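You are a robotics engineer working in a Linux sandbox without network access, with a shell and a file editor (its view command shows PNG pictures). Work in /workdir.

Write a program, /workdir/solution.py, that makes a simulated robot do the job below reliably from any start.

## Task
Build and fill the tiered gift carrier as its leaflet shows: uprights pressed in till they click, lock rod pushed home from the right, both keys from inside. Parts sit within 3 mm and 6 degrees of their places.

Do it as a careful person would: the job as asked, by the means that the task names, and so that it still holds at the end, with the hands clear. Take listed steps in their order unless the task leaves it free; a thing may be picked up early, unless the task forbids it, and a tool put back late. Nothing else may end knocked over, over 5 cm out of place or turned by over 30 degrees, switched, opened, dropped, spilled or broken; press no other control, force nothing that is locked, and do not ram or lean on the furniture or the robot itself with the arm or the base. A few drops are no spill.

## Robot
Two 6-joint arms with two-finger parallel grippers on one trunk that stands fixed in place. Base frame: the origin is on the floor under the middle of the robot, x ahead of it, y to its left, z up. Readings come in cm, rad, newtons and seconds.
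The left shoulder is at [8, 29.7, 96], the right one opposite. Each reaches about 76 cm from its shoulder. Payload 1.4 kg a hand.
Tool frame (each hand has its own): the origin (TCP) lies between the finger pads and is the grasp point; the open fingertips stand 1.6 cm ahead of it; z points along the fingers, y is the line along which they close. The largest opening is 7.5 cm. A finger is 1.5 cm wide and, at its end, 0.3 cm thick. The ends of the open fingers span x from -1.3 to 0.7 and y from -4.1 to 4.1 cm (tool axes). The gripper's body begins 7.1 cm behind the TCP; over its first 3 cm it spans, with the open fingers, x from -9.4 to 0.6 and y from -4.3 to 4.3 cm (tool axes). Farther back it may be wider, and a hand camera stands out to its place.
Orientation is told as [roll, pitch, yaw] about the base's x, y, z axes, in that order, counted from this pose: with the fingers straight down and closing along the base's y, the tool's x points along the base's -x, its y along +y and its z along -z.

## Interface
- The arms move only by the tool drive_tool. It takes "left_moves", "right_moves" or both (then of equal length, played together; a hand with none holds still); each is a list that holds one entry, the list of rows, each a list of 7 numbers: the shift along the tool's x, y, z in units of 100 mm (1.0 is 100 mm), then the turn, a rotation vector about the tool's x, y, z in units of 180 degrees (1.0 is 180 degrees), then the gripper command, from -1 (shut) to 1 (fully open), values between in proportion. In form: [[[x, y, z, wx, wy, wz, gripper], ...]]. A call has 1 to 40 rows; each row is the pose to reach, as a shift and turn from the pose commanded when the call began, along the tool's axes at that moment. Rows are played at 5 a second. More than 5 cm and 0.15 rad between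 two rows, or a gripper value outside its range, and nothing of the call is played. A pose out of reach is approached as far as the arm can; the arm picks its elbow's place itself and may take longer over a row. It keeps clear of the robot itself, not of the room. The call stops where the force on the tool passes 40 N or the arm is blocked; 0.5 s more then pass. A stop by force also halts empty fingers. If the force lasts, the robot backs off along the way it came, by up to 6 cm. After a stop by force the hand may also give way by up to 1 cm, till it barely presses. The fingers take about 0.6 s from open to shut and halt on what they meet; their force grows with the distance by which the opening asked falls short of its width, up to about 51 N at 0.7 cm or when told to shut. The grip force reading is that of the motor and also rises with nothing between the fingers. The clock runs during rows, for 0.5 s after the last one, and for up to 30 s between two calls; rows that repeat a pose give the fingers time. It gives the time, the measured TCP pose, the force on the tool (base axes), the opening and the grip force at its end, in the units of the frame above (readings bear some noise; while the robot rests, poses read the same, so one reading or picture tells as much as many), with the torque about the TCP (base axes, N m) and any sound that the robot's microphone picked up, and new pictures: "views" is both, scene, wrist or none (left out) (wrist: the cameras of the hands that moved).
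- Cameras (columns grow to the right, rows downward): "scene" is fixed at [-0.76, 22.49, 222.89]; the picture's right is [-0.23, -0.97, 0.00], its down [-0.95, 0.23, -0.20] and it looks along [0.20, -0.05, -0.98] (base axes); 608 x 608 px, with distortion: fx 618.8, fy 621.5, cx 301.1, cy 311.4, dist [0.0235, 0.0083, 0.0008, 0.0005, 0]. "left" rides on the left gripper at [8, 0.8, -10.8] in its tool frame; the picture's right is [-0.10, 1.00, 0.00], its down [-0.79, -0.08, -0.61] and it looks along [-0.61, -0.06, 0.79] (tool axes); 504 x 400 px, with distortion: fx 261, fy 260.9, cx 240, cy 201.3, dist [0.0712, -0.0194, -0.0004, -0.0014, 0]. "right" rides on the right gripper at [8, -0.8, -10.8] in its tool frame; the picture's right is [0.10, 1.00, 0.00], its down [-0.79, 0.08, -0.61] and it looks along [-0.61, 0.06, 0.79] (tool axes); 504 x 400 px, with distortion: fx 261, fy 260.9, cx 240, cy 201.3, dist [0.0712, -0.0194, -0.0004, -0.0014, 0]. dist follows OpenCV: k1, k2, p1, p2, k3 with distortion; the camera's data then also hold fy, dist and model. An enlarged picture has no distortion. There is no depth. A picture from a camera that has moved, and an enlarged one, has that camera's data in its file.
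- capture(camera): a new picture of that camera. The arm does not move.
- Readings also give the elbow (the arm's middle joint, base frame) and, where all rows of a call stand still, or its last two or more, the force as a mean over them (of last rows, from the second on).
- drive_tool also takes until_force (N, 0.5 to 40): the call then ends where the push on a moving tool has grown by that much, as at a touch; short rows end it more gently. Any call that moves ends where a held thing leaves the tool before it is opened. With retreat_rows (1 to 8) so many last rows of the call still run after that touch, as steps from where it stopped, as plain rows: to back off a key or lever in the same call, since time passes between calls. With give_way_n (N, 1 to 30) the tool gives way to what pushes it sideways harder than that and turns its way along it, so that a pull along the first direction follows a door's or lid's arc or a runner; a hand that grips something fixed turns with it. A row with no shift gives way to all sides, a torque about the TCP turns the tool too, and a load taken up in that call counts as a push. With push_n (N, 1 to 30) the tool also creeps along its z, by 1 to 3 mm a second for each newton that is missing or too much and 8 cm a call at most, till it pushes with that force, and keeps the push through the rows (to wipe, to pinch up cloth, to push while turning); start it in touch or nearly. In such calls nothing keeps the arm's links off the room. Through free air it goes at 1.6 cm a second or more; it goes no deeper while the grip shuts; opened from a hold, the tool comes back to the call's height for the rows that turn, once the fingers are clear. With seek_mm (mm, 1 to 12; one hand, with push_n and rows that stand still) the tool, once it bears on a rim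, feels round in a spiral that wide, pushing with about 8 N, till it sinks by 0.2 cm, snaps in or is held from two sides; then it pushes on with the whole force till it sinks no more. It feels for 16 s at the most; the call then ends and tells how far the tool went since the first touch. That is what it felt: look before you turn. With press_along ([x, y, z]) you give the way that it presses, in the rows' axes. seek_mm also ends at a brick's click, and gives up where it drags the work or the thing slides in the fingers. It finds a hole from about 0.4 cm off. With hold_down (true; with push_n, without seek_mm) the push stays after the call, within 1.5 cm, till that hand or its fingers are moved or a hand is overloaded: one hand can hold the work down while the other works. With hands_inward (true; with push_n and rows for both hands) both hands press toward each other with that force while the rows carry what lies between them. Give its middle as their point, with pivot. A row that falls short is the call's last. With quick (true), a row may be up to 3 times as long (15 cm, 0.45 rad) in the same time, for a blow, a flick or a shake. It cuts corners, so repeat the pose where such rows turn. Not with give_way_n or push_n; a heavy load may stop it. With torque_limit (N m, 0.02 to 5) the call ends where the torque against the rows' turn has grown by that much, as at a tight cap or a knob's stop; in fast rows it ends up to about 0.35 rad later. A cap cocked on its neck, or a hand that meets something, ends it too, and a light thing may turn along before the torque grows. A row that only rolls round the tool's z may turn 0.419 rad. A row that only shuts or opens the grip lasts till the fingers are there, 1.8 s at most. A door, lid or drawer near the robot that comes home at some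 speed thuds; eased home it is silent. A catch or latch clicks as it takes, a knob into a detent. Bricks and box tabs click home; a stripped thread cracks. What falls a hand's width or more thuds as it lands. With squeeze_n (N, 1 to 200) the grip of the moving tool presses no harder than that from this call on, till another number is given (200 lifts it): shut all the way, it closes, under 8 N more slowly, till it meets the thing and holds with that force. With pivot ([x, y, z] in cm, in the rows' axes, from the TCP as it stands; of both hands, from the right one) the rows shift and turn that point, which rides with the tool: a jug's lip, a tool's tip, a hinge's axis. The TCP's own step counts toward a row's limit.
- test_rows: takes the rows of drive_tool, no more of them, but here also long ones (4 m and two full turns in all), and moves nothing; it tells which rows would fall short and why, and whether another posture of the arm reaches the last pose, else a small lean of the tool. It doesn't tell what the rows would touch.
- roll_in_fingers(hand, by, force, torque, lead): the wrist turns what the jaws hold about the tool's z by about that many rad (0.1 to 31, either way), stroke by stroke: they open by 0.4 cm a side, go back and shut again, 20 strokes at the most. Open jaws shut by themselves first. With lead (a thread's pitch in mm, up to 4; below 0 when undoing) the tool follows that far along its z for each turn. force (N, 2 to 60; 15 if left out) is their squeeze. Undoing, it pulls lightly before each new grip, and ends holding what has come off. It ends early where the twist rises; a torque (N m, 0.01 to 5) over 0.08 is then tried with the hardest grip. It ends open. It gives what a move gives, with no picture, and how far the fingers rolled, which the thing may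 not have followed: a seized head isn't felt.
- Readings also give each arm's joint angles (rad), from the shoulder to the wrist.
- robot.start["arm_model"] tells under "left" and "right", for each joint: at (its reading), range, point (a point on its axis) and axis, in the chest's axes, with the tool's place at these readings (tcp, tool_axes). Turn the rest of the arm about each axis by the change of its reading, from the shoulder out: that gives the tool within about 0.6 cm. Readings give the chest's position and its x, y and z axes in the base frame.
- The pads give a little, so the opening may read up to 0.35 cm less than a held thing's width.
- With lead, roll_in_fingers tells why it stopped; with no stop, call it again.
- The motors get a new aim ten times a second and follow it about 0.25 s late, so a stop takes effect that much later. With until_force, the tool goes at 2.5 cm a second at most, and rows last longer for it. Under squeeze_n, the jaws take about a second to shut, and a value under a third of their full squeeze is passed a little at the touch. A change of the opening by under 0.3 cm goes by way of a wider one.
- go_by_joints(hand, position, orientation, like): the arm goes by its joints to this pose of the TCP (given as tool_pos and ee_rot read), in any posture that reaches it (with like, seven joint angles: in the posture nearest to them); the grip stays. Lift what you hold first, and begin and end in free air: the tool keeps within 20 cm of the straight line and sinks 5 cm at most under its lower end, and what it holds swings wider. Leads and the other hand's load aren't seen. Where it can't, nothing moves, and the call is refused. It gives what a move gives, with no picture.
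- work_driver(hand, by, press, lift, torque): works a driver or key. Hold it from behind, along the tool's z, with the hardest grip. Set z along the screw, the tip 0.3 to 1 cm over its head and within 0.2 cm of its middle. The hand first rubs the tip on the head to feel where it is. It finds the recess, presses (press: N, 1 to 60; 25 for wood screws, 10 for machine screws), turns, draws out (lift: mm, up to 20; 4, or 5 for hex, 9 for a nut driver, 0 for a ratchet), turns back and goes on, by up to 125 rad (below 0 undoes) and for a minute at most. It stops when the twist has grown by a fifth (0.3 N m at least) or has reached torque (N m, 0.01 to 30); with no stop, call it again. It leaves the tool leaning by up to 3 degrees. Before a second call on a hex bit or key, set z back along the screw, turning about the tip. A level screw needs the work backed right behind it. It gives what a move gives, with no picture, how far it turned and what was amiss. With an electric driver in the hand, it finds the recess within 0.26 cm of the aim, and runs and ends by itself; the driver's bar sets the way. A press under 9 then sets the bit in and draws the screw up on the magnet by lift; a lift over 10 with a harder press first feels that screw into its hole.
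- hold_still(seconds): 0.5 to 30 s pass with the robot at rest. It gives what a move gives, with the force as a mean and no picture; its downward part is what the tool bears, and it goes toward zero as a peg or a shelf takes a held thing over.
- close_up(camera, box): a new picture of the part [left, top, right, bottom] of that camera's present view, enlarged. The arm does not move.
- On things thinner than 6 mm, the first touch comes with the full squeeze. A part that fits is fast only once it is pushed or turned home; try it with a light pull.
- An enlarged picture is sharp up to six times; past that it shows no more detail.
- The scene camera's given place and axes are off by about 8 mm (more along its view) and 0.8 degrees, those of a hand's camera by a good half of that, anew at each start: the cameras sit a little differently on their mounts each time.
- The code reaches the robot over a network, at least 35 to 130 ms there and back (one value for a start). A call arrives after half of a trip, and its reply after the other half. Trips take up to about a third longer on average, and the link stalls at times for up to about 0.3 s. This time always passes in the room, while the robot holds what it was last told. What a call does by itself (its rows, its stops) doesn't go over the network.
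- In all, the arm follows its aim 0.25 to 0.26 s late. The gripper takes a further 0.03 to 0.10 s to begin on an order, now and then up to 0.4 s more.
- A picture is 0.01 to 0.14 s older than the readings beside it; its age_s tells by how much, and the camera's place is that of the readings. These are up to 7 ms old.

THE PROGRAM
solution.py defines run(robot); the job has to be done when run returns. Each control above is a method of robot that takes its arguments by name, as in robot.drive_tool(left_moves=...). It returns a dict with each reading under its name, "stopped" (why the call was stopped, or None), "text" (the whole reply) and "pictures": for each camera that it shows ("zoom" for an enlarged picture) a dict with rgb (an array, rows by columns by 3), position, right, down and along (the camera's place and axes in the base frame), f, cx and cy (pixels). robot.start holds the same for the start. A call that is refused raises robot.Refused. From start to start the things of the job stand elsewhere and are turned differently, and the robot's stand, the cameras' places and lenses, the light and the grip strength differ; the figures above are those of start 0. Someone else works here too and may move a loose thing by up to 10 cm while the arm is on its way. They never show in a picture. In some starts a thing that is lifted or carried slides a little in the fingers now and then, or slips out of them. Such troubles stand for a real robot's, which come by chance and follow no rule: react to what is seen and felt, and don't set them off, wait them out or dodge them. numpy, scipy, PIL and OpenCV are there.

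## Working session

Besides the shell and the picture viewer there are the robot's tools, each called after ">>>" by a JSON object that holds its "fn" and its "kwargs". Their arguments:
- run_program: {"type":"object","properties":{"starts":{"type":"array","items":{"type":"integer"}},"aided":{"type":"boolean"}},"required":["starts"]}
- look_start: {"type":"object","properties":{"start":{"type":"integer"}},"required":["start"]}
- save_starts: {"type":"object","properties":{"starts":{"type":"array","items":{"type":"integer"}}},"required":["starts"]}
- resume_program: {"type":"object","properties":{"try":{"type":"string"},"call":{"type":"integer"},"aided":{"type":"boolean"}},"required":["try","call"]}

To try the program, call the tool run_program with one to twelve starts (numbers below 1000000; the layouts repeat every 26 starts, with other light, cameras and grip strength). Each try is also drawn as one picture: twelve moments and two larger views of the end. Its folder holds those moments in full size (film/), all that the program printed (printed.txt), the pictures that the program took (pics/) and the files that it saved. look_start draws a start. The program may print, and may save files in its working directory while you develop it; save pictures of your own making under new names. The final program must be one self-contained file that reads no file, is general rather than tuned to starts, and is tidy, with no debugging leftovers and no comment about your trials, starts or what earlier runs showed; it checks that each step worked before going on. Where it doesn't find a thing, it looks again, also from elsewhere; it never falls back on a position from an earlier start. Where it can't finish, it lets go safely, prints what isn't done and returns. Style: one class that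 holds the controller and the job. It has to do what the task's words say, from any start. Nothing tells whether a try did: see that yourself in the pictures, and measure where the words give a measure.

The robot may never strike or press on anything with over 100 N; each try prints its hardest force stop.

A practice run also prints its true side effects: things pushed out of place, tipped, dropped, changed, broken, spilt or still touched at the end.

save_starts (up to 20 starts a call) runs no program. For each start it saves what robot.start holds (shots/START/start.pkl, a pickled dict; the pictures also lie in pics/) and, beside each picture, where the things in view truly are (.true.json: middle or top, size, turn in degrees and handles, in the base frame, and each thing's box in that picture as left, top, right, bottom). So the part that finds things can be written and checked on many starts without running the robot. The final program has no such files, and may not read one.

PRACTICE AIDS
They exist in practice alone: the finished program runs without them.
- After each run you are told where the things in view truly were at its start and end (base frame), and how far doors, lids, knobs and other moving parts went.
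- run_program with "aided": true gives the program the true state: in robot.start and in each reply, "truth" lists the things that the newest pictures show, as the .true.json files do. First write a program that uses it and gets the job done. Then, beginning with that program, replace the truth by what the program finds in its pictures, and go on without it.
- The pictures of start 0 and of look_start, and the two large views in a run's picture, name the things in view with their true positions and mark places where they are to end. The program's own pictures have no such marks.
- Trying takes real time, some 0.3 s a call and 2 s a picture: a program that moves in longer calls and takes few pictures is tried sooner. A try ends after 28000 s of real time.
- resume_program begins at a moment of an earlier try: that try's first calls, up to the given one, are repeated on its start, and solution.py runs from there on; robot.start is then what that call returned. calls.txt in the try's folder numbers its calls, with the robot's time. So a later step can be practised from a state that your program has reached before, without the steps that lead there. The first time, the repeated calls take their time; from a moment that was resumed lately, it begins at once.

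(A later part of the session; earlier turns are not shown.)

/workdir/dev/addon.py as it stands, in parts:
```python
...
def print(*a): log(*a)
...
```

>>> {"fn": "run_program", "kwargs": {"starts": [220,221,222,223,224,225,226,227,228,229,230,231]}}

```text
start 220: the program ran to its end; ended at 1321 s after 870 calls; force stops 0; side effects: none; picture: runs/041_start220/film.png
truly, at the start (base frame, cm): carrier base middle [43.3, 8.7, 75.2], turned -84.0 degrees; round-welled tray middle [42.8, 31.1, 76.2], turned -86.0 degrees; slotted tray middle [47.4, -14.5, 76.2], turned 174.0 degrees; little tea tin middle [48.1, 44.2, 75.3], turned -113.0 degrees; little tea tin middle [39.9, 56.4, 75.3], turned -3.0 degrees; little tea tin middle [56.1, 44.3, 75.3], turned -120.0 degrees; little tea tin middle [50.2, 57.0, 75.3], turned 136.0 degrees; wrapped tea finger middle [44.8, -30.5, 75.1], turned 99.0 degrees; wrapped tea finger middle [60.2, -35.9, 75.1], turned -146.0 degrees; wrapped tea finger middle [46.9, -41.1, 75.1], turned -46.0 degrees; carrier lid middle [58.7, 29.1, 75.7], turned -90.0 degrees; lock rod middle [58.8, -18.4, 74.5], turned -91.0 degrees; carrier handle bar middle [59.3, 8.6, 74.6], turned -86.0 degrees; brass handle key middle [32.3, -19.4, 74.8], turned -154.0 degrees; brass handle key middle [39.0, -36.8, 74.8], turned 166.0 degrees; carrier upright middle [31.6, 22.6, 74.6], turned -87.0 degrees
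truly, at the end (base frame, cm): carrier base middle [43.2, 8.5, 75.2], turned -83.0 degrees; round-welled tray middle [43.2, 8.5, 78.1], turned -83.0 degrees; slotted tray middle [43.1, 8.4, 82.0], turned -83.0 degrees; little tea tin middle [45.4, 12.4, 78.1], turned 3.0 degrees; little tea tin middle [46.2, 5.2, 78.1], turned -52.0 degrees; little tea tin middle [41.1, 4.6, 78.1], turned 104.0 degrees; carrier lid middle [43.2, 8.4, 85.3], turned -83.0 degrees; lock rod middle [43.3, 7.9, 85.8], turned -83.0 degrees; carrier handle bar middle [43.2, 8.5, 91.2], turned -83.0 degrees; brass handle key middle [42.3, 17.0, 92.6], turned 94.0 degrees; brass handle key middle [44.2, 0.0, 92.6], turned -81.0 degrees; carrier upright middle [44.3, -0.1, 84.0], turned 97.0 degrees; carrier upright middle [42.2, 17.1, 84.0], turned 95.0 degrees
round-welled tray: it has slipped from the jaws
front left tin: something has been moved
The carrier is built.

start 221: the program ran to its end; ended at 3669 s after 1118 calls; force stops 0; side effects: none; picture: runs/041_start221/film.png
truly, at the start (base frame, cm): carrier base middle [48.3, 4.1, 75.2], turned -95.0 degrees; round-welled tray middle [48.2, 25.5, 76.2], turned -91.0 degrees; slotted tray middle [48.0, -18.1, 76.2], turned -95.0 degrees; little tea tin middle [46.1, 37.6, 75.3], turned -1.0 degrees; little tea tin middle [56.0, 50.2, 75.3], turned 59.0 degrees; little tea tin middle [53.8, 42.2, 75.3], turned 39.0 degrees; little tea tin middle [38.9, 43.5, 75.3], turned -130.0 degrees; wrapped tea finger middle [54.1, -48.4, 75.1], turned -87.0 degrees; wrapped tea finger middle [48.8, -37.6, 75.1], turned 103.0 degrees; wrapped tea finger middle [37.9, -40.2, 75.1], turned -111.0 degrees; carrier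 lid middle [63.1, 28.2, 75.7], turned -89.0 degrees; lock rod middle [66.0, -16.1, 74.5], turned -84.0 degrees; carrier handle bar middle [62.8, 7.8, 74.6], turned 96.0 degrees; brass handle key middle [33.4, -29.1, 74.8], turned -82.0 degrees; brass handle key middle [46.7, -31.7, 74.8], turned -108.0 degrees; carrier upright middle [35.5, 13.2, 74.6], turned -87.0 degrees
truly, at the end (base frame, cm): carrier base middle [48.3, 4.1, 75.2], turned -95.0 degrees; round-welled tray middle [48.2, 25.5, 76.2], turned -91.0 degrees; slotted tray middle [48.0, -18.1, 76.2], turned -95.0 degrees; little tea tin middle [46.1, 37.6, 75.3], turned -1.0 degrees; little tea tin middle [56.0, 50.2, 75.3], turned 59.0 degrees; little tea tin middle [53.8, 42.2, 75.3], turned 39.0 degrees; little tea tin middle [38.9, 43.5, 75.3], turned -130.0 degrees; wrapped tea finger middle [54.1, -48.4, 75.1], turned -87.0 degrees; wrapped tea finger middle [48.8, -37.6, 75.1], turned 103.0 degrees; wrapped tea finger middle [37.9, -40.2, 75.1], turned -111.0 degrees; carrier lid middle [63.1, 28.2, 75.7], turned -89.0 degrees; lock rod middle [66.0, -16.1, 74.5], turned -84.0 degrees; carrier handle bar middle [62.8, 7.8, 74.6], turned 96.0 degrees; brass handle key middle [33.4, -29.1, 74.8], turned -82.0 degrees; brass handle key middle [46.7, -31.7, 74.8], turned -108.0 degrees; carrier upright middle [49.1, 12.7, 84.0], turned -94.0 degrees
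left upright: stopped in row 12 (right hand): the held thing left the tool; the commanded pose is now the measured one
right upright: it is not found
right upright: it is not found
right upright: it is not found
right upright: it is not found
right upright: it is not found
right upright: it is not found
right upright: it is not found
right upright: it is not found
right upright: it is not found
right upright: it is not found
right upright: it is not found
right upright: it is not found
Stopped: the right upright could not be fitted
Not done: right upright, round-welled tray, back left tin, back right tin, front left tin, front right tin, slotted tray, left tea finger, right tea finger, middle tea finger, lid, lock rod, handle bar, left key, right key

start 222: the program ran to its end; ended at 1304 s after 826 calls; force stops 0; side effects: none; picture: runs/041_start222/film.png
truly, at the start (base frame, cm): carrier base middle [41.2, 5.0, 75.2], turned -92.0 degrees; round-welled tray middle [37.3, 29.7, 76.2], turned -94.0 degrees; slotted tray middle [40.4, -15.8, 76.2], turned -91.0 degrees; little tea tin middle [28.1, 43.8, 75.3], turned -117.0 degrees; little tea tin middle [41.5, 47.0, 75.3], turned 73.0 degrees; little tea tin middle [53.4, 50.6, 75.3], turned -75.0 degrees; little tea tin middle [53.7, 42.4, 75.3], turned -102.0 degrees; wrapped tea finger middle [34.5, -45.6, 75.1], turned 109.0 degrees; wrapped tea finger middle [50.4, -19.2, 75.1], turned -177.0 degrees; wrapped tea finger middle [50.0, -45.8, 75.1], turned -44.0 degrees; carrier lid middle [52.1, 27.4, 75.7], turned -89.0 degrees; lock rod middle [54.7, -23.9, 74.5], turned -88.0 degrees; carrier handle bar middle [55.2, 3.2, 74.6], turned -84.0 degrees; brass handle key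 middle [25.7, -25.8, 74.8], turned -110.0 degrees; brass handle key middle [46.2, -33.3, 74.8], turned -24.0 degrees; carrier upright middle [25.5, 16.1, 74.6], turned -88.0 degrees
truly, at the end (base frame, cm): carrier base middle [41.4, 4.9, 75.2], turned -93.0 degrees; round-welled tray middle [41.4, 4.9, 78.1], turned -93.0 degrees; slotted tray middle [41.4, 4.9, 82.0], turned -92.0 degrees; little tea tin middle [44.1, 8.3, 78.1], turned 119.0 degrees; little tea tin middle [43.8, 1.3, 78.1], turned 24.0 degrees; little tea tin middle [39.0, 8.7, 78.1], turned -76.0 degrees; little tea tin middle [38.6, 1.5, 78.1], turned -122.0 degrees; wrapped tea finger middle [41.4, 4.9, 81.8], turned 88.0 degrees; carrier lid middle [41.4, 4.9, 85.3], turned -92.0 degrees; lock rod middle [41.4, 4.3, 85.8], turned -92.0 degrees; carrier handle bar middle [41.4, 4.9, 91.2], turned -93.0 degrees; brass handle key middle [41.0, -3.6, 92.6], turned -91.0 degrees; brass handle key middle [41.8, 13.4, 92.6], turned 87.0 degrees; carrier upright middle [41.8, 13.6, 84.0], turned -93.0 degrees; carrier upright middle [41.0, -3.7, 84.0], turned 88.0 degrees
front left tin: something has been moved
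The carrier is built.

start 223: the program ran to its end; ended at 1253 s after 818 calls; force stops 0; side effects: none; picture: runs/041_start223/film.png
truly, at the start (base frame, cm): carrier base middle [39.7, 3.1, 75.2], turned -81.0 degrees; round-welled tray middle [38.0, 25.5, 76.2], turned -90.0 degrees; slotted tray middle [36.9, -18.4, 76.2], turned -91.0 degrees; little tea tin middle [51.5, 42.3, 75.3], turned 174.0 degrees; little tea tin middle [32.4, 48.1, 75.3], turned -77.0 degrees; little tea tin middle [41.9, 38.6, 75.3], turned -24.0 degrees; little tea tin middle [54.0, 50.6, 75.3], turned 32.0 degrees; wrapped tea finger middle [35.4, -42.7, 75.1], turned -122.0 degrees; wrapped tea finger middle [48.4, -40.5, 75.1], turned -131.0 degrees; wrapped tea finger middle [46.5, -23.5, 75.1], turned -175.0 degrees; carrier lid middle [53.3, 26.0, 75.7], turned -95.0 degrees; lock rod middle [57.6, -14.5, 74.5], turned -90.0 degrees; carrier handle bar middle [52.5, 5.2, 74.6], turned -93.0 degrees; brass handle key middle [27.1, -33.5, 74.8], turned 122.0 degrees; brass handle key middle [26.2, -26.7, 74.8], turned 121.0 degrees; carrier upright middle [25.5, 12.3, 74.6], turned -91.0 degrees
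truly, at the end (base frame, cm): carrier base middle [39.8, 3.1, 75.2], turned -81.0 degrees; round-welled tray middle [39.9, 3.1, 78.1], turned -81.0 degrees; slotted tray middle [39.9, 3.1, 82.0], turned -81.0 degrees; little tea tin middle [36.8, 6.2, 78.1], turned 179.0 degrees; little tea tin middle [43.0, 0.0, 78.1], turned -9.0 degrees; little tea tin middle [37.9, -0.8, 78.1], turned 10.0 degrees; carrier lid middle [39.9, 3.1, 85.3], turned -81.0 degrees; lock rod middle [40.0, 2.5, 85.8], turned -81.0 degrees; carrier handle bar middle [39.8, 3.1, 91.2], turned -81.0 degrees; brass handle key middle [38.5, 11.5, 92.6], turned 96.0 degrees; brass handle key middle [41.2, -5.3, 92.6], turned -81.0 degrees; carrier upright middle [38.5, 11.7, 84.0], turned -81.0 degrees; carrier upright middle [41.2, -5.5, 84.0], turned 99.0 degrees
The carrier is built.

start 224: the program ran to its end; ended at 1529 s after 938 calls; force stops 0; side effects: none; picture: runs/041_start224/film.png
truly, at the start (base frame, cm): carrier base middle [38.9, 5.9, 75.2], turned -89.0 degrees; round-welled tray middle [38.7, 34.4, 76.2], turned -92.0 degrees; slotted tray middle [38.0, -14.5, 76.2], turned -90.0 degrees; little tea tin middle [48.4, 53.9, 75.3], turned 104.0 degrees; little tea tin middle [26.1, 41.7, 75.3], turned -13.0 degrees; little tea tin middle [58.9, 50.5, 75.3], turned -71.0 degrees; little tea tin middle [40.1, 50.0, 75.3], turned -138.0 degrees; wrapped tea finger middle [47.9, -37.8, 75.1], turned -89.0 degrees; wrapped tea finger middle [44.3, -26.0, 75.1], turned 92.0 degrees; wrapped tea finger middle [29.5, -31.2, 75.1], turned 73.0 degrees; carrier lid middle [54.9, 30.3, 75.7], turned -89.0 degrees; lock rod middle [53.5, -19.7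, 74.5], turned -94.0 degrees; carrier handle bar middle [51.3, 8.1, 74.6], turned -86.0 degrees; brass handle key middle [23.7, -14.9, 74.8], turned -82.0 degrees; brass handle key middle [25.5, -21.8, 74.8], turned 109.0 degrees; carrier upright middle [26.6, 21.3, 74.6], turned -90.0 degrees
truly, at the end (base frame, cm): carrier base middle [38.9, 5.8, 75.2], turned -89.0 degrees; round-welled tray middle [38.9, 5.8, 78.1], turned 91.0 degrees; slotted tray middle [38.9, 5.8, 82.0], turned -89.0 degrees; little tea tin middle [36.3, 2.3, 78.1], turned 90.0 degrees; little tea tin middle [41.6, 2.4, 78.1], turned -56.0 degrees; little tea tin middle [41.3, 9.5, 78.1], turned 145.0 degrees; carrier lid middle [38.9, 5.8, 85.3], turned -89.0 degrees; lock rod middle [38.9, 5.2, 85.8], turned -88.0 degrees; carrier handle bar middle [38.9, 5.7, 91.2], turned -89.0 degrees; brass handle key middle [39.1, -2.8, 92.6], turned -89.0 degrees; brass handle key middle [38.7, 14.3, 92.6], turned 91.0 degrees; carrier upright middle [38.6, 14.5, 84.0], turned -89.0 degrees; carrier upright middle [39.1, -2.9, 84.0], turned 92.0 degrees
right upright: something has been moved
The carrier is built.

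start 225: the program ran to its end; ended at 1270 s after 876 calls; force stops 0; side effects: none; picture: runs/041_start225/film.png
truly, at the start (base frame, cm): carrier base middle [48.9, -2.8, 75.2], turned -91.0 degrees; round-welled tray middle [48.5, 20.6, 76.2], turned -96.0 degrees; slotted tray middle [51.0, -24.6, 76.2], turned -91.0 degrees; little tea tin middle [47.8, 34.7, 75.3], turned 20.0 degrees; little tea tin middle [66.5, 32.4, 75.3], turned -4.0 degrees; little tea tin middle [59.6, 37.3, 75.3], turned -94.0 degrees; little tea tin middle [39.1, 44.0, 75.3], turned 27.0 degrees; wrapped tea finger middle [38.6, -36.4, 75.1], turned 128.0 degrees; wrapped tea finger middle [48.8, -48.4, 75.1], turned -54.0 degrees; wrapped tea finger middle [61.8, -47.4, 75.1], turned -120.0 degrees; carrier lid middle [63.0, 20.5, 75.7], turned -90.0 degrees; lock rod middle [64.6, -29.7, 74.5], turned -99.0 degrees; carrier handle bar middle [64.7, -1.5, 74.6], turned -83.0 degrees; brass handle key middle [49.6, -41.0, 74.8], turned 23.0 degrees; brass handle key middle [46.7, -36.6, 74.8], turned -37.0 degrees; carrier upright middle [34.8, 6.7, 74.6], turned -92.0 degrees
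truly, at the end (base frame, cm): carrier base middle [48.8, -2.8, 75.2], turned -91.0 degrees; round-welled tray middle [48.8, -2.8, 78.1], turned -91.0 degrees; slotted tray middle [48.9, -2.8, 82.0], turned -91.0 degrees; little tea tin middle [51.5, 0.7, 78.1], turned 23.0 degrees; little tea tin middle [46.4, 0.8, 78.1], turned -6.0 degrees; little tea tin middle [46.1, -6.2, 78.1], turned 38.0 degrees; carrier lid middle [48.9, -2.8, 85.3], turned -91.0 degrees; lock rod middle [48.9, -3.4, 85.8], turned -91.0 degrees; carrier handle bar middle [48.8, -2.8, 91.2], turned 89.0 degrees; brass handle key middle [49.0, 5.7, 92.6], turned 89.0 degrees; brass handle key middle [48.6, -11.4, 92.6], turned -92.0 degrees; carrier upright middle [48.6, -11.5, 84.0], turned 88.0 degrees; carrier upright middle [49.0, 5.9, 84.0], turned 90.0 degrees
right tea finger: something has been moved
handle bar: it has shifted in the jaws
The carrier is built.

start 226: the program ran to its end; ended at 2915 s after 1231 calls; force stops 0; side effects: none; picture: runs/041_start226/film.png
truly, at the start (base frame, cm): carrier base middle [39.1, 8.8, 75.2], turned -89.0 degrees; round-welled tray middle [38.0, 32.2, 76.2], turned -90.0 degrees; slotted tray middle [43.8, -14.9, 76.2], turned -71.0 degrees; little tea tin middle [26.9, 32.5, 75.3], turned 72.0 degrees; little tea tin middle [41.2, 50.6, 75.3], turned 149.0 degrees; little tea tin middle [48.7, 47.3, 75.3], turned 170.0 degrees; little tea tin middle [31.7, 44.7, 75.3], turned -24.0 degrees; wrapped tea finger middle [28.0, -36.0, 75.1], turned 77.0 degrees; wrapped tea finger middle [56.1, -35.4, 75.1], turned -168.0 degrees; wrapped tea finger middle [39.6, -40.5, 75.1], turned 152.0 degrees; carrier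 lid middle [52.7, 31.5, 75.7], turned -93.0 degrees; lock rod middle [57.3, -13.3, 74.5], turned -87.0 degrees; carrier handle bar middle [55.6, 10.1, 74.6], turned -89.0 degrees; brass handle key middle [26.5, -24.5, 74.8], turned -117.0 degrees; brass handle key middle [42.6, -28.1, 74.8], turned -40.0 degrees; carrier upright middle [26.0, 17.3, 74.6], turned -94.0 degrees
truly, at the end (base frame, cm): carrier base middle [39.3, 8.8, 75.2], turned -90.0 degrees; round-welled tray middle [39.4, 8.8, 78.1], turned 90.0 degrees; slotted tray middle [39.5, 8.8, 82.0], turned -90.0 degrees; little tea tin middle [41.9, 12.4, 78.1], turned -29.0 degrees; little tea tin middle [42.0, 5.3, 78.1], turned 106.0 degrees; little tea tin middle [36.8, 12.3, 78.1], turned 146.0 degrees; little tea tin middle [36.7, 5.3, 78.1], turned 57.0 degrees; wrapped tea finger middle [39.4, 4.3, 81.8], turned 90.0 degrees; wrapped tea finger middle [40.7, 9.4, 82.6], turned -89.0 degrees; wrapped tea finger middle [39.4, 13.4, 81.8], turned 89.0 degrees; carrier lid middle [52.7, 31.5, 75.7], turned -93.0 degrees; lock rod middle [57.3, -13.3, 74.5], turned -87.0 degrees; carrier handle bar middle [55.6, 10.1, 74.6], turned -89.0 degrees; brass handle key middle [26.5, -24.5, 74.8], turned -117.0 degrees; brass handle key middle [42.6, -28.1, 74.8], turned -40.0 degrees; carrier upright middle [39.4, 17.5, 84.0], turned -91.0 degrees
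right upright: something has been moved
middle tea finger: it does not go in
middle tea finger: it has been moved
middle tea finger: it has been moved
middle tea finger: it is not found
middle tea finger: it is not found
middle tea finger: it is not found
middle tea finger: it is not found
middle tea finger: it is not found
middle tea finger: it is not found
middle tea finger: it is not found
middle tea finger: it is not found
middle tea finger: it is not found
Stopped: the middle tea finger could not be fitted
Not done: middle tea finger, lid, lock rod, handle bar, left key, right key

start 227: the program ran to its end; ended at 1376 s after 871 calls; force stops 0; side effects: none; picture: runs/041_start227/film.png
truly, at the start (base frame, cm): carrier base middle [44.0, 9.2, 75.2], turned -83.0 degrees; round-welled tray middle [43.0, 30.5, 76.2], turned -90.0 degrees; slotted tray middle [44.4, -13.7, 76.2], turned 3.0 degrees; little tea tin middle [46.8, 44.5, 75.3], turned -167.0 degrees; little tea tin middle [36.5, 47.2, 75.3], turned -145.0 degrees; little tea tin middle [52.1, 51.7, 75.3], turned 49.0 degrees; little tea tin middle [61.3, 50.6, 75.3], turned 165.0 degrees; wrapped tea finger middle [42.4, -34.3, 75.1], turned 0.0 degrees; wrapped tea finger middle [56.6, -38.9, 75.1], turned -67.0 degrees; wrapped tea finger middle [52.6, -26.4, 75.1], turned 88.0 degrees; carrier lid middle [59.2, 33.0, 75.7], turned -95.0 degrees; lock rod middle [61.4, -17.5, 74.5], turned -93.0 degrees; carrier handle bar middle [59.4, 7.6, 74.6], turned -82.0 degrees; brass handle key middle [34.7, -25.4, 74.8], turned 42.0 degrees; brass handle key middle [42.7, -24.8, 74.8], turned 160.0 degrees; carrier upright middle [31.2, 19.2, 74.6], turned -83.0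 degrees
truly, at the end (base frame, cm): carrier base middle [43.9, 9.2, 75.2], turned -84.0 degrees; round-welled tray middle [44.0, 9.1, 78.1], turned 96.0 degrees; slotted tray middle [44.0, 9.1, 82.0], turned -84.0 degrees; little tea tin middle [46.2, 12.9, 78.1], turned -54.0 degrees; little tea tin middle [47.0, 5.9, 78.1], turned 123.0 degrees; little tea tin middle [40.9, 12.4, 78.1], turned 29.0 degrees; carrier lid middle [44.0, 9.1, 85.3], turned -84.0 degrees; lock rod middle [44.0, 8.6, 85.8], turned -83.0 degrees; carrier handle bar middle [43.9, 9.1, 91.2], turned -84.0 degrees; brass handle key middle [43.0, 17.5, 92.6], turned 90.0 degrees; brass handle key middle [44.9, 0.7, 92.6], turned -80.0 degrees; carrier upright middle [43.0, 17.8, 84.0], turned -84.0 degrees; carrier upright middle [44.9, 0.6, 84.0], turned 97.0 degrees
left upright: it has slipped from the jaws
right upright: it has slipped from the jaws
slotted tray: stopped in row 14 (right hand): the held thing left the tool; the commanded pose is now the measured one
The carrier is built.

start 228: the program ran to its end; ended at 1267 s after 850 calls; force stops 0; side effects: none; picture: runs/041_start228/film.png
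truly, at the start (base frame, cm): carrier base middle [41.0, -3.3, 75.2], turned -94.0 degrees; round-welled tray middle [37.2, 23.7, 76.2], turned -93.0 degrees; slotted tray middle [39.8, -25.0, 76.2], turned -91.0 degrees; little tea tin middle [49.8, 34.3, 75.3], turned -11.0 degrees; little tea tin middle [27.0, 44.3, 75.3], turned -51.0 degrees; little tea tin middle [45.2, 45.4, 75.3], turned -106.0 degrees; little tea tin middle [40.3, 38.1, 75.3], turned -120.0 degrees; wrapped tea finger middle [32.7, -46.8, 75.1], turned -25.0 degrees; wrapped tea finger middle [39.0, -38.9, 75.1], turned -95.0 degrees; wrapped tea finger middle [42.7, -46.8, 75.1], turned 155.0 degrees; carrier lid middle [52.6, 21.1, 75.7], turned -90.0 degrees; lock rod middle [52.5, -32.0, 74.5], turned -73.0 degrees; carrier handle bar middle [54.4, -2.0, 74.6], turned -94.0 degrees; brass handle key middle [25.4, -29.3, 74.8], turned -84.0 degrees; brass handle key middle [25.1, -34.1, 74.8], turned -30.0 degrees; carrier upright middle [26.9, 12.1, 74.6], turned -94.0 degrees
truly, at the end (base frame, cm): carrier base middle [41.0, -3.2, 75.2], turned -94.0 degrees; round-welled tray middle [41.0, -3.3, 78.1], turned -94.0 degrees; slotted tray middle [41.0, -3.3, 82.0], turned -94.0 degrees; little tea tin middle [38.1, -6.6, 78.1], turned -18.0 degrees; little tea tin middle [38.7, 0.4, 78.1], turned -173.0 degrees; little tea tin middle [43.3, -7.1, 78.1], turned -153.0 degrees; little tea tin middle [43.9, 0.1, 78.1], turned 154.0 degrees; carrier lid middle [41.0, -3.3, 85.3], turned -94.0 degrees; lock rod middle [41.0, -3.9, 85.8], turned -94.0 degrees; carrier handle bar middle [40.9, -3.2, 91.2], turned -94.0 degrees; brass handle key middle [41.7, 5.3, 92.6], turned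 84.0 degrees; brass handle key middle [40.4, -11.8, 92.6], turned -94.0 degrees; carrier upright middle [41.7, 5.4, 84.0], turned -96.0 degrees; carrier upright middle [40.3, -11.9, 84.0], turned 86.0 degrees; long top board middle [30.0, 81.0, 74.6], turned -90.0 degrees
The carrier is built.

start 229: the program ran to its end; ended at 1616 s after 1007 calls; force stops 0; side effects: none; picture: runs/041_start229/film.png
truly, at the start (base frame, cm): carrier base middle [55.0, 8.5, 75.2], turned -87.0 degrees; round-welled tray middle [53.5, 31.0, 76.2], turned -87.0 degrees; slotted tray middle [54.8, -14.5, 76.2], turned 116.0 degrees; little tea tin middle [42.8, 32.4, 75.3], turned -12.0 degrees; little tea tin middle [41.5, 40.5, 75.3], turned 139.0 degrees; little tea tin middle [41.6, 50.3, 75.3], turned 14.0 degrees; little tea tin middle [70.5, 54.0, 75.3], turned 175.0 degrees; wrapped tea finger middle [49.1, -29.4, 75.1], turned -108.0 degrees; wrapped tea finger middle [44.5, -38.6, 75.1], turned -45.0 degrees; wrapped tea finger middle [60.2, -37.1, 75.1], turned 172.0 degrees; carrier lid middle [68.4, 31.4, 75.7], turned -93.0 degrees; lock rod middle [68.5, -13.3, 74.5], turned -88.0 degrees; carrier handle bar middle [68.1, 10.2, 74.6], turned -81.0 degrees; brass handle key middle [40.8, -19.8, 74.8], turned 87.0 degrees; brass handle key middle [40.2, -28.9, 74.8], turned -64.0 degrees; carrier upright middle [42.0, 16.7, 74.6], turned -91.0 degrees
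truly, at the end (base frame, cm): carrier base middle [55.3, 8.6, 75.2], turned -88.0 degrees; round-welled tray middle [55.3, 8.6, 78.1], turned -88.0 degrees; slotted tray middle [55.3, 8.6, 82.0], turned 92.0 degrees; little tea tin middle [57.9, 12.3, 78.1], turned -39.0 degrees; little tea tin middle [52.7, 12.1, 78.1], turned 96.0 degrees; little tea tin middle [58.1, 5.2, 78.1], turned -26.0 degrees; little tea tin middle [52.9, 5.0, 78.1], turned 166.0 degrees; carrier lid middle [55.3, 8.6, 85.3], turned -88.0 degrees; lock rod middle [55.3, 8.0, 85.8], turned -89.0 degrees; carrier handle bar middle [55.3, 8.6, 91.2], turned -88.0 degrees; brass handle key middle [55.1, 17.1, 92.6], turned 90.0 degrees; brass handle key middle [55.6, 0.0, 92.6], turned -89.0 degrees; carrier upright middle [55.0, 17.3, 84.0], turned -89.0 degrees; carrier upright middle [55.6, -0.1, 84.0], turned 91.0 degrees
The carrier is built.

start 230: the program ran to its end; ended at 1155 s after 807 calls; force stops 0; side effects: none; picture: runs/041_start230/film.png
truly, at the start (base frame, cm): carrier base middle [43.1, 7.1, 75.2], turned -86.0 degrees; round-welled tray middle [43.1, 33.9, 76.2], turned -92.0 degrees; slotted tray middle [42.5, -14.9, 76.2], turned -94.0 degrees; little tea tin middle [38.4, 56.2, 75.3], turned 122.0 degrees; little tea tin middle [32.0, 43.6, 75.3], turned -85.0 degrees; little tea tin middle [55.6, 55.0, 75.3], turned -19.0 degrees; little tea tin middle [62.1, 47.3, 75.3], turned -81.0 degrees; wrapped tea finger middle [43.8, -43.8, 75.1], turned -96.0 degrees; wrapped tea finger middle [31.0, -35.1, 75.1], turned 17.0 degrees; wrapped tea finger middle [54.9, -19.5, 75.1], turned 5.0 degrees; carrier lid middle [58.6, 30.5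, 75.7], turned -80.0 degrees; lock rod middle [60.6, -17.5, 74.5], turned -90.0 degrees; carrier handle bar middle [60.9, 7.8, 74.6], turned -96.0 degrees; brass handle key middle [31.7, -17.0, 74.8], turned 129.0 degrees; brass handle key middle [42.0, -32.1, 74.8], turned -60.0 degrees; carrier upright middle [30.3, 22.6, 74.6], turned -95.0 degrees
truly, at the end (base frame, cm): carrier base middle [43.2, 7.0, 75.2], turned -86.0 degrees; round-welled tray middle [43.2, 7.1, 78.1], turned 94.0 degrees; slotted tray middle [43.2, 7.0, 82.0], turned -86.0 degrees; little tea tin middle [45.5, 10.8, 78.1], turned -142.0 degrees; little tea tin middle [46.1, 3.7, 78.1], turned -61.0 degrees; little tea tin middle [40.4, 10.4, 78.1], turned -44.0 degrees; wrapped tea finger middle [43.6, 2.4, 81.8], turned -86.0 degrees; carrier lid middle [43.2, 7.0, 85.3], turned -85.0 degrees; lock rod middle [43.3, 6.4, 85.8], turned -86.0 degrees; carrier handle bar middle [43.2, 7.1, 91.2], turned -86.0 degrees; brass handle key middle [43.8, -1.5, 92.6], turned -84.0 degrees; brass handle key middle [42.5, 15.5, 92.6], turned 94.0 degrees; carrier upright middle [42.5, 15.7, 84.0], turned -86.0 degrees; carrier upright middle [43.8, -1.6, 84.0], turned 94.0 degrees
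The carrier is built.

start 231: the program ran to its end; ended at 1333 s after 855 calls; force stops 0; side effects: none; picture: runs/041_start231/film.png
truly, at the start (base frame, cm): carrier base middle [37.8, -8.1, 75.2], turned -89.0 degrees; round-welled tray middle [38.0, 15.5, 76.2], turned -90.0 degrees; slotted tray middle [42.1, -30.3, 76.2], turned -104.0 degrees; little tea tin middle [47.1, 28.7, 75.3], turned -86.0 degrees; little tea tin middle [27.4, 21.9, 75.3], turned -119.0 degrees; little tea tin middle [34.8, 33.4, 75.3], turned -169.0 degrees; little tea tin middle [56.7, 39.2, 75.3], turned 174.0 degrees; wrapped tea finger middle [28.4, -49.0, 75.1], turned 0.0 degrees; wrapped tea finger middle [41.8, -46.7, 75.1], turned 9.0 degrees; wrapped tea finger middle [53.8, -47.4, 75.1], turned 73.0 degrees; carrier lid middle [52.7, 14.7, 75.7], turned -90.0 degrees; lock rod middle [56.6, -32.5, 74.5], turned -94.0 degrees; carrier handle bar middle [54.1, -6.0, 74.6], turned -78.0 degrees; brass handle key middle [26.9, -37.9, 74.8], turned -84.0 degrees; brass handle key middle [31.5, -36.0, 74.8], turned -75.0 degrees; carrier upright middle [24.7, 5.0, 74.6], turned -94.0 degrees
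truly, at the end (base frame, cm): carrier base middle [37.6, -8.6, 75.2], turned -87.0 degrees; round-welled tray middle [37.6, -8.6, 78.1], turned -87.0 degrees; slotted tray middle [37.6, -8.6, 82.0], turned -87.0 degrees; little tea tin middle [40.1, -4.9, 78.1], turned 56.0 degrees; little tea tin middle [34.9, -5.1, 78.1], turned -143.0 degrees; little tea tin middle [40.3, -12.0, 78.1], turned 107.0 degrees; little tea tin middle [35.2, -12.2, 78.1], turned 171.0 degrees; wrapped tea finger middle [37.8, -13.1, 81.8], turned 92.0 degrees; carrier lid middle [37.7, -8.6, 85.3], turned -87.0 degrees; lock rod middle [37.7, -9.2, 85.8], turned -87.0 degrees; carrier handle bar middle [37.6, -8.6, 91.2], turned -87.0 degrees; brass handle key middle [38.1, -17.2, 92.6], turned -87.0 degrees; brass handle key middle [37.2, -0.1, 92.6], turned 92.0 degrees; carrier upright middle [38.0, -17.3, 84.0], turned 93.0 degrees; carrier upright middle [37.2, 0.1, 84.0], turned 92.0 degrees
The carrier is built.
```

View /workdir/runs/041_start221/film.png

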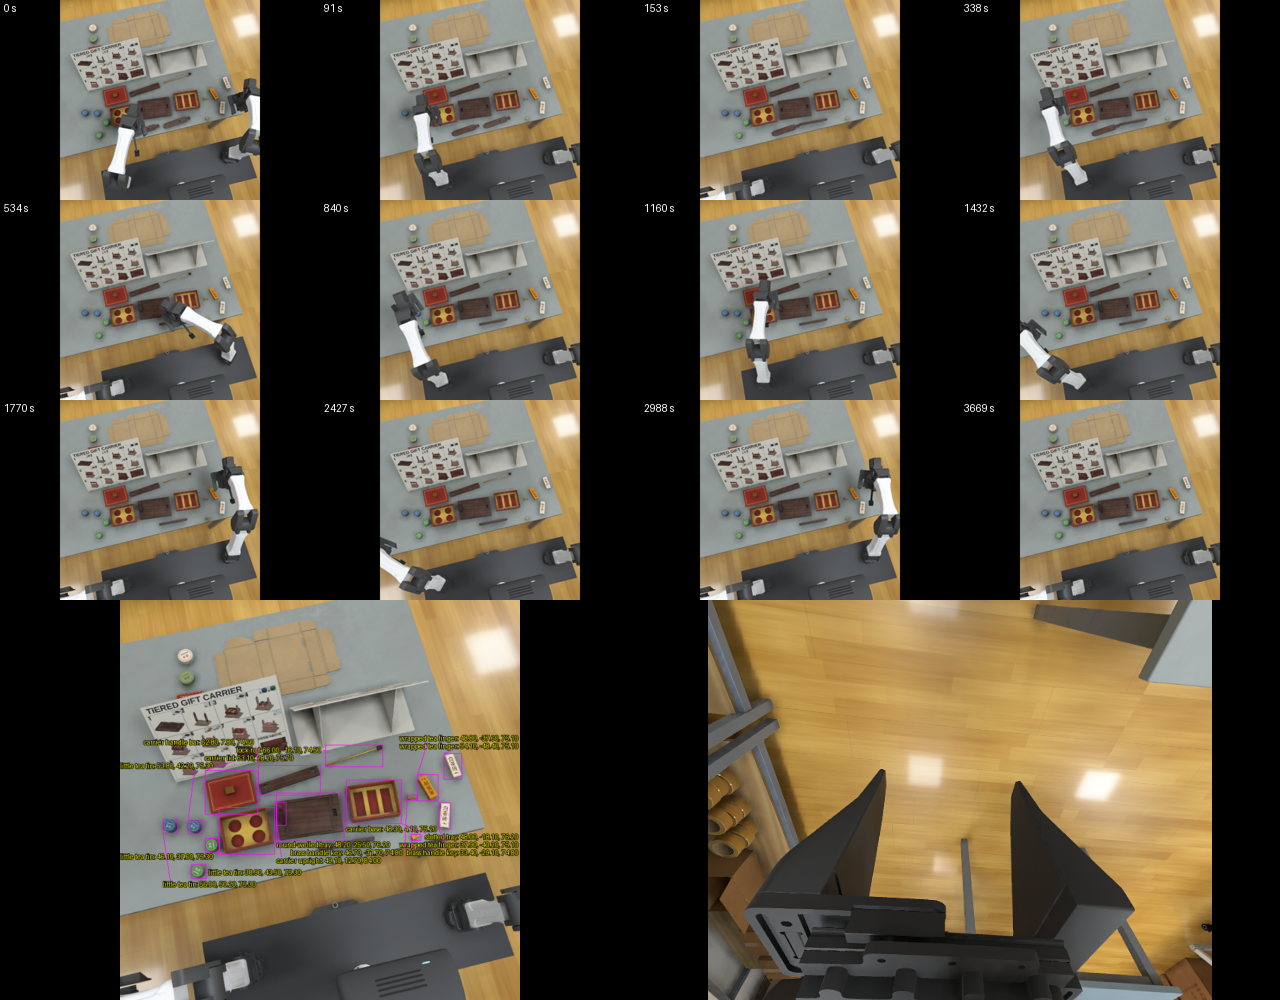

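```bash
cd /workdir; cat tmp/pv.py; ls runs/041_start221 runs/041_start221/pics | head -30; grep -n "left the tool" runs/041_start221/calls.txt | cut -c1-300; head -5 runs/041_start221/calls.txt | cut -c1-300; cat dev/addon.py | head -120; cat dev/conf.py
```

```text
# pv.py run height call... : montage of a final run's own pictures by call number
import sys,glob,os,cv2,numpy as np
d=glob.glob('/workdir/runs/%s'%sys.argv[1])[0]; H=int(sys.argv[2])
C=[int(l.split()[0]) for l in open(d+'/calls.txt') if 'close_up' in l]
F=sorted(glob.glob(d+'/pics/*zoom.png'),key=lambda f:int(os.path.basename(f).split('_')[0]))[-len(C):]
ims=[]
for n in map(int,sys.argv[3:]):
    im=cv2.imread(F[C.index(n)]); im=cv2.resize(im,(int(im.shape[1]*H/im.shape[0]),H),interpolation=cv2.INTER_AREA); cv2.putText(im,str(n),(4,16),0,0.6,(0,255,255),2); ims.append(im)
rows=[];row=[]
for im in ims:
    if sum(i.shape[1] for i in row)+im.shape[1]>1500: rows.append(row); row=[]
    row.append(im)
rows.append(row); rows=[np.hstack(r) for r in rows]; W=max(r.shape[1] for r in rows)
cv2.imwrite('/workdir/tmp/a.jpg',np.vstack([np.pad(r,((0,0),(0,W-r.shape[1]),(0,0))) for r in rows]))
runs/041_start221:
calls.txt
film
film.png
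pics
printed.txt
solution.py

runs/041_start221/pics:
000_left.json
000_left.png
000_right.json
000_right.png
000_scene.json
000_scene.png
001_zoom.json
001_zoom.png
002_zoom.json
002_zoom.png
012_zoom.json
012_zoom.png
013_zoom.json
013_zoom.png
014_zoom.json
014_zoom.png
018_zoom.json
018_zoom.png
021_zoom.json
021_zoom.png
030_zoom.json
1 0.5 s close_up
2 0.7 s close_up
3 6.3 s drive_tool
4 10.9 s drive_tool
5 15.5 s drive_tool
# development add-on: logging, overlays, checkpoints (never part of the final program)
import glob,pickle,time,os,sys,traceback,json
np.set_printoptions(precision=2,suppress=True,linewidth=190)
_lib=open('/workdir/dev/lib.py').read().split('\n',2)[2]; exec(_lib); np.set_printoptions(precision=2,suppress=True,linewidth=190)
LOG=open('log.txt','a',buffering=1); T0=time.time()
RAW=open('raw.pkl','ab')
_print=print
def log(*a): _print(*a,file=LOG)
class Spy:
    def __init__(s,robot,n=0): s.r=robot; s.n=n; s.start=robot.start; s.Refused=robot.Refused; s.last=s.arm=robot.start; s.time=robot.start['time']
    def __getattr__(s,name):
        f=getattr(s.r,name)
        def call(**kw):
            s.n+=1; s.last=f(**kw); s.time=s.last.get('time',s.time)
            if 'left_tool_pos' in s.last: s.arm=s.last
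            pickle.dump(dict(n=s.n,name=name,kw=kw,r={k:v for k,v in s.last.items() if k!='pictures'},cams={k:camera_frame(p) for k,p in (s.last.get('pictures') or {}).items()}),RAW); RAW.flush()
            return s.last
        return call
def f3(v): return '['+' '.join('%.2f'%x for x in np.ravel(v))+']'
def rel(F): return f3(F[:3,3])+f3(turn_of(F)/DEG)
class Dev(CarrierBuilder):
    depth=0
    def say(s,*a): log('%4d %6.1f %4.0f '%(s.robot.n,s.robot.time,time.time()-T0)+'  '*s.depth+' '.join(map(str,a)))
    def play(s,hand,aims,opening=None,**o):
        r0=hand.reading; a0=hand.aim
        try: CarrierBuilder.play(s,hand,aims,opening,**o)
        finally: s.report(hand,aims,o,r0,a0)
    def report(s,hand,aims,o,r0,a0):
        R=s.robot.arm
        pickle.dump(dict(n=s.robot.n,name='aim',hand=hand.name,aim=hand.aim,a0=a0,r0=r0,reading=hand.reading,q=hand.angles,load=hand.load and hand.load.name,rows=len(aims)),RAW)
        extra=[l for l in R['text'].split('\n') if not l.startswith(('time','left','right','chest'))]
        s.say('mv',hand.name[0],len(aims),'cmd',f3(aims[-1][:3,3]-a0[:3,3]),'got',f3(hand.reading[:3,3]-r0[:3,3]),'lead',f3(hand.aim[:3,3]-hand.reading[:3,3]),'F',np.round(R[hand.name+'_contact_force'],1),'op %.2f/%.2f'%(hand.opening,hand.asked),','.join(o),' | '.join(extra)[:170],s.off(hand))
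    def off(s,hand):
        a=getattr(s,'adv',None)
        if not a: return ''
        tool,point=a; B=s.pose_of(s.base)[:3,:3].T
        return 'nose'+f3(B@(apply(s.pose_of(hand),point)-apply(tool,point)))+f3(B@turn_of(s.pose_of(hand)[:3,:3]@tool[:3,:3].T)/DEG)
    def see(s,view,nodes,*a,**k):
        if not nodes: return
        t=time.time(); before=[inverse(s.pose_of(view.camera))@s.pose_of(n) for n in nodes]
        CarrierBuilder.see(s,view,nodes,*a,**k)
        txt=' '.join('%s:%.2f/%d(%.1f)'%(getattr(n,'name','jaw'),n.match,n.amount,10*np.linalg.norm(apply(b,n.shape.middle)-apply(inverse(view.frame)@s.pose_of(n),n.shape.middle))) for n,b in zip(nodes,before) if n.amount)
        s.say('see',view.camera.name,'f%d'%view.f,'%.1fs'%(time.time()-t),txt)
        known=[p for p in s.parts if p.known and not any(p is n for n in nodes)]
        im=draw(view,s.bodies(list(nodes)+known),[b for h in s.hands for b in s.robot_bodies(h)] if hasattr(nodes[0],'name') else [])
        cv2.putText(im,'%d %s'%(s.robot.n,view.camera.name),(4,16),0,0.55,(0,255,255),2)
        cv2.imwrite('v%04d.jpg'%view.n,im)
    def picture(s,camera,points=None):
        before=[h.reading for h in s.hands]; view=CarrierBuilder.picture(s,camera,points); view.n=s.robot.n
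        if camera.parent:
            d=apart(camera.parent.reading@camera.local,camera_frame(s.robot.last['pictures']['zoom']))
            if d[0]>0.35: s.say('DRIFT %.2f %.2f'%(d[0],d[1]/DEG))
        if s.robot.last.get('truth'): s.truth=[t for t in getattr(s,'truth',[]) if t['name'] not in [u['name'] for u in s.robot.last['truth']]]+s.robot.last['truth']
        return view
    def reconsider(s,view,prior,w,good,f):
        r=CarrierBuilder.reconsider(s,view,prior,w,good,f)
        if r is not prior: s.say('RETHOUGHT','arm' if good<0.75 else w[0].name)
        return r
    def pin(s,hand,p,d,miss):
        s.say('PIN %.2f'%miss); CarrierBuilder.pin(s,hand,p,d,miss)
    def save(s,tag):
        s.note(s.robot.hold_still(seconds=0.5))
        robot=s.robot; s.robot=None; reply=getattr(s,'reply',None); s.reply=None
        pickle.dump(dict(d=s.__dict__,n=robot.n,start={k:v for k,v in robot.start.items()}),open('ck_%04d_%s.pkl'%(robot.n,tag),'wb')); s.robot=robot; s.reply=reply
        open('/workdir/dev/index.txt','a').write(json.dumps([robot.time,robot.arm['left_tool_pos'],robot.arm['right_tool_pos'],os.path.abspath('ck_%04d_%s.pkl'%(robot.n,tag))])+'\n')
def wrap(name):
    def method(s,*a,**k):
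        args=[getattr(x,'name',None) or (getattr(x,'part',None) and x.part.name) or (f3(x[:3,3]) if getattr(x,'shape',0)==(4,4) else '') for x in a]
        s.say('>'+name,*args); s.depth+=1
        if name=='advance': s.adv=(a[1],a[3] if len(a)>3 else (0,0,0))
        try: r=getattr(CarrierBuilder,name)(s,*a,**k)
        except Setback as e: s.say('SETBACK',e); raise
        finally:
            s.depth-=1
            if name=='advance': s.adv=None
        if name in('choose','foresight'): s.say('plan',r and (r.hand.name,'cost %.2f'%r.cost,'' if r.path else 'staged','w',r.grip.width,'z',f3(r.pick[:3,2])))
        elif r is not None and name not in QUIET: s.say('<'+name,r if not isinstance(r,float) else '%.2f'%r)
        if name in AFTER: AFTER[name](s,*a)
        return r
    setattr(Dev,name,method)
def after_line(s,hand,step,place,*a):
    part=hand.load; s.say('off',rel(inverse(place)@inverse(s.site(step))@s.pose_of(part)),'held',rel(inverse(s.pose_of(hand))@s.pose_of(part)))
def after_watch(s,hand,*a):
    part=hand.load; T=getattr(s,'truth',[]); b=[t for t in T if t['name']=='carrier base']; s.tb=b[0] if b else getattr(s,'tb',None)
    m=apply(s.pose_of(part),part.shape.middle); L=[np.array(t['centre']) for t in T if (from_truth(t) or [0])[0]==part.name]
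    if not L or not s.tb: return
    B=s.pose_of(s.base); t=min(L,key=lambda l:np.linalg.norm(l-m)); e=(m-B[:3,3])-(t-np.r_[s.tb['centre'][:2],74])
    J=s.rates_of(part)-s.rates_of(s.base); J=B[:3,:3].T@(J[:3]+np.cross(J[3:].T,m).T)
    s.say('ERR',part.name,f3(e@B[:3,:3]),'sd',f3(np.sqrt(np.diag(J@s.doubt@J.T))),'world',f3(m-t))
def after_do(s,step):
    s.say('DONE',step.name,getattr(s,'mis','[]'))
def misfit(s,step):
    o,t,a=CarrierBuilder.misfit(s,step); s.mis=f3(o)+'rise %.2f yaw %.1f'%(t,a/DEG); s.say('misfit',s.mis); return o,t,a
Dev.misfit=misfit
def guesses(s,part,view):
    r=CarrierBuilder.guesses(s,part,view); s.say('GUESS',part.name,view.camera.name,f3([g[0] for g in r])); return r
Dev.guesses=guesses
def print(*a): log(*a)
AFTER=dict(line_up=after_line,do=after_do,watch=after_watch); QUIET=('travel','park')
exec(open('/workdir/dev/conf.py').read())
for _n in WRAP:
    if hasattr(CarrierBuilder,_n): wrap(_n)
def run(robot):
    st=robot.start
    if st['time']>0:
        rows=[json.loads(l) for l in open('/workdir/dev/index.txt')]
        path=[r[3] for r in rows if abs(r[0]-st['time'])<0.3 and np.abs(np.r_[r[1],r[2]]-np.r_[st['left_tool_pos'],st['right_tool_pos']]).max()<0.08][-1]
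        ck=pickle.load(open(path,'rb')); c=Dev.__new__(Dev); c.__dict__=ck['d']; c.robot=Spy(robot,ck['n']); c.robot.start=ck['start']; c.depth=0
        refresh(c); c.note(st); log('resumed',path)
    else:
        c=Dev(Spy(robot)); c.done=-1
    try: main(c)
    except Exception: traceback.print_exc(file=LOG); _print(traceback.format_exc()[-150:])
def refresh(c):
    c.kinds,old,c.steps=all_kinds(),c.steps,leaflet()
    for p in c.parts: p.kind=c.kinds[p.name]; p.shape=p.kind.shape
    for k,(a,b) in enumerate(zip(c.steps,old)):
        if hasattr(b,'part'): a.part,a.seat,a.done=b.part,b.seat,b.done
        elif k<c.done:
            a.part=min((p for p in c.parts if p.name==a.kind),key=lambda p:apart(c.pose_of(p),c.pose_of(c.base)@a.place)[0]); a.done=True
WRAP='survey overview scan take choose withdraw let_go set_down put_away advance snap_in line_up insert do park travel recover push_home confirm back_out search_table attempt finish watch examine reach_for drop_off nudge identify foresight'.split()
STOP=16
def main(c):
    try:
        if c.done<0: c.survey(); c.done=0; c.save('survey')
        if c.done==0: c.bring_forward()
        while c.done<min(STOP,len(c.steps)):
            c.do(c.steps[c.done]); c.done+=1; c.save('s%d'%c.done)
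    except Setback as e: _print('Stopped',e)
    c.finish()
    _print('done',c.done)
```

```bash
cd /workdir; ls runs/041_start221/film; python3 - <<'E'
import cv2,glob,numpy as np
F=sorted(glob.glob('/workdir/runs/041_start221/film/*'))
ims=[cv2.imread(f) for f in F]; print([i.shape for i in ims][:3])
out=[cv2.resize(ims[k][250:480,130:480],None,fx=2,fy=2,interpolation=cv2.INTER_CUBIC) for k in (1,2,3,11)]
cv2.imwrite('tmp/b.jpg',np.vstack([np.hstack(out[:2]),np.hstack(out[2:])]))
E
sed -n 40,140p runs/041_start221/calls.txt | awk '{printf "%s:%s:%s ", $1,$2,substr($4,1,2)}'
```

```text
00_0s.png
01_91s.png
02_153s.png
03_338s.png
04_534s.png
05_840s.png
06_1160s.png
07_1432s.png
08_1770s.png
09_2427s.png
10_2988s.png
11_3669s.png
[(400, 640, 3), (400, 640, 3), (400, 640, 3)]
40:133.3:dr 41:134.1:dr 42:135.0:dr 43:136.2:dr 44:136.2:cl 45:142.3:dr 46:143.4:dr 47:148.4:dr 48:153.0:dr 49:155.2:dr 50:155.2:cl 51:155.4:cl 52:155.7:cl 53:155.8:cl 54:155.8:cl 55:164.0:dr 56:168.5:dr 57:171.3:dr 58:171.4:cl 59:178.5:dr 60:183.1:dr 61:185.8:dr 62:186.8:dr 63:191.7:dr 64:196.3:dr 65:199.1:dr 66:199.1:cl 67:206.1:dr 68:210.7:dr 69:213.4:dr 70:218.3:dr 71:222.9:dr 72:225.3:dr 73:225.3:cl 74:231.9:dr 75:236.5:dr 76:238.8:dr 77:243.7:dr 78:248.3:dr 79:250.7:dr 80:250.7:cl 81:257.3:dr 82:261.9:dr 83:264.3:dr 84:269.2:dr 85:273.7:dr 86:274.9:dr 87:275.0:cl 88:281.0:dr 89:281.1:cl 90:287.6:dr 91:292.1:dr 92:293.1:dr 93:298.9:dr 94:303.5:dr 95:304.6:dr 96:304.7:cl 97:311.1:dr 98:311.2:cl 99:318.1:dr 100:322.6:dr 101:323.6:dr 102:328.9:dr 103:332.0:dr 104:332.1:cl 105:338.1:dr 106:338.2:cl 107:345.6:dr 108:349.0:dr 109:354.4:dr 110:358.0:dr 111:358.1:cl 112:364.6:dr 113:364.6:cl 114:371.2:dr 115:374.6:dr 116:379.5:dr 117:380.5:dr 118:380.6:cl 119:386.9:dr 120:386.9:cl 121:393.1:dr 122:396.1:dr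 123:401.1:dr 124:402.0:dr 125:402.1:cl 126:408.6:dr 127:408.7:cl 128:415.9:dr 129:418.9:dr 130:419.9:dr 131:424.9:dr 132:429.4:dr 133:432.6:dr 134:432.7:cl 135:432.7:cl 136:439.3:cl 137:440.6:dr 138:440.6:cl 139:441.8:dr 140:442.6:dr 
```

```bash
cd /workdir; python3 tmp/pv.py 041_start221 480 44 50 52 58 88 89 97 98
```

```text
Traceback (most recent call last):
  File "/workdir/tmp/pv.py", line 8, in <module>
    im=cv2.imread(F[C.index(n)]); im=cv2.resize(im,(int(im.shape[1]*H/im.shape[0]),H),interpolation=cv2.INTER_AREA); cv2.putText(im,str(n),(4,16),0,0.6,(0,255,255),2); ims.append(im)
                    ~~~~~~~^^^
ValueError: 88 is not in list
```

```bash
cd /workdir; python3 tmp/pv.py 041_start221 480 44 50 52 58 89 96 98
```

```text
(no output)
```

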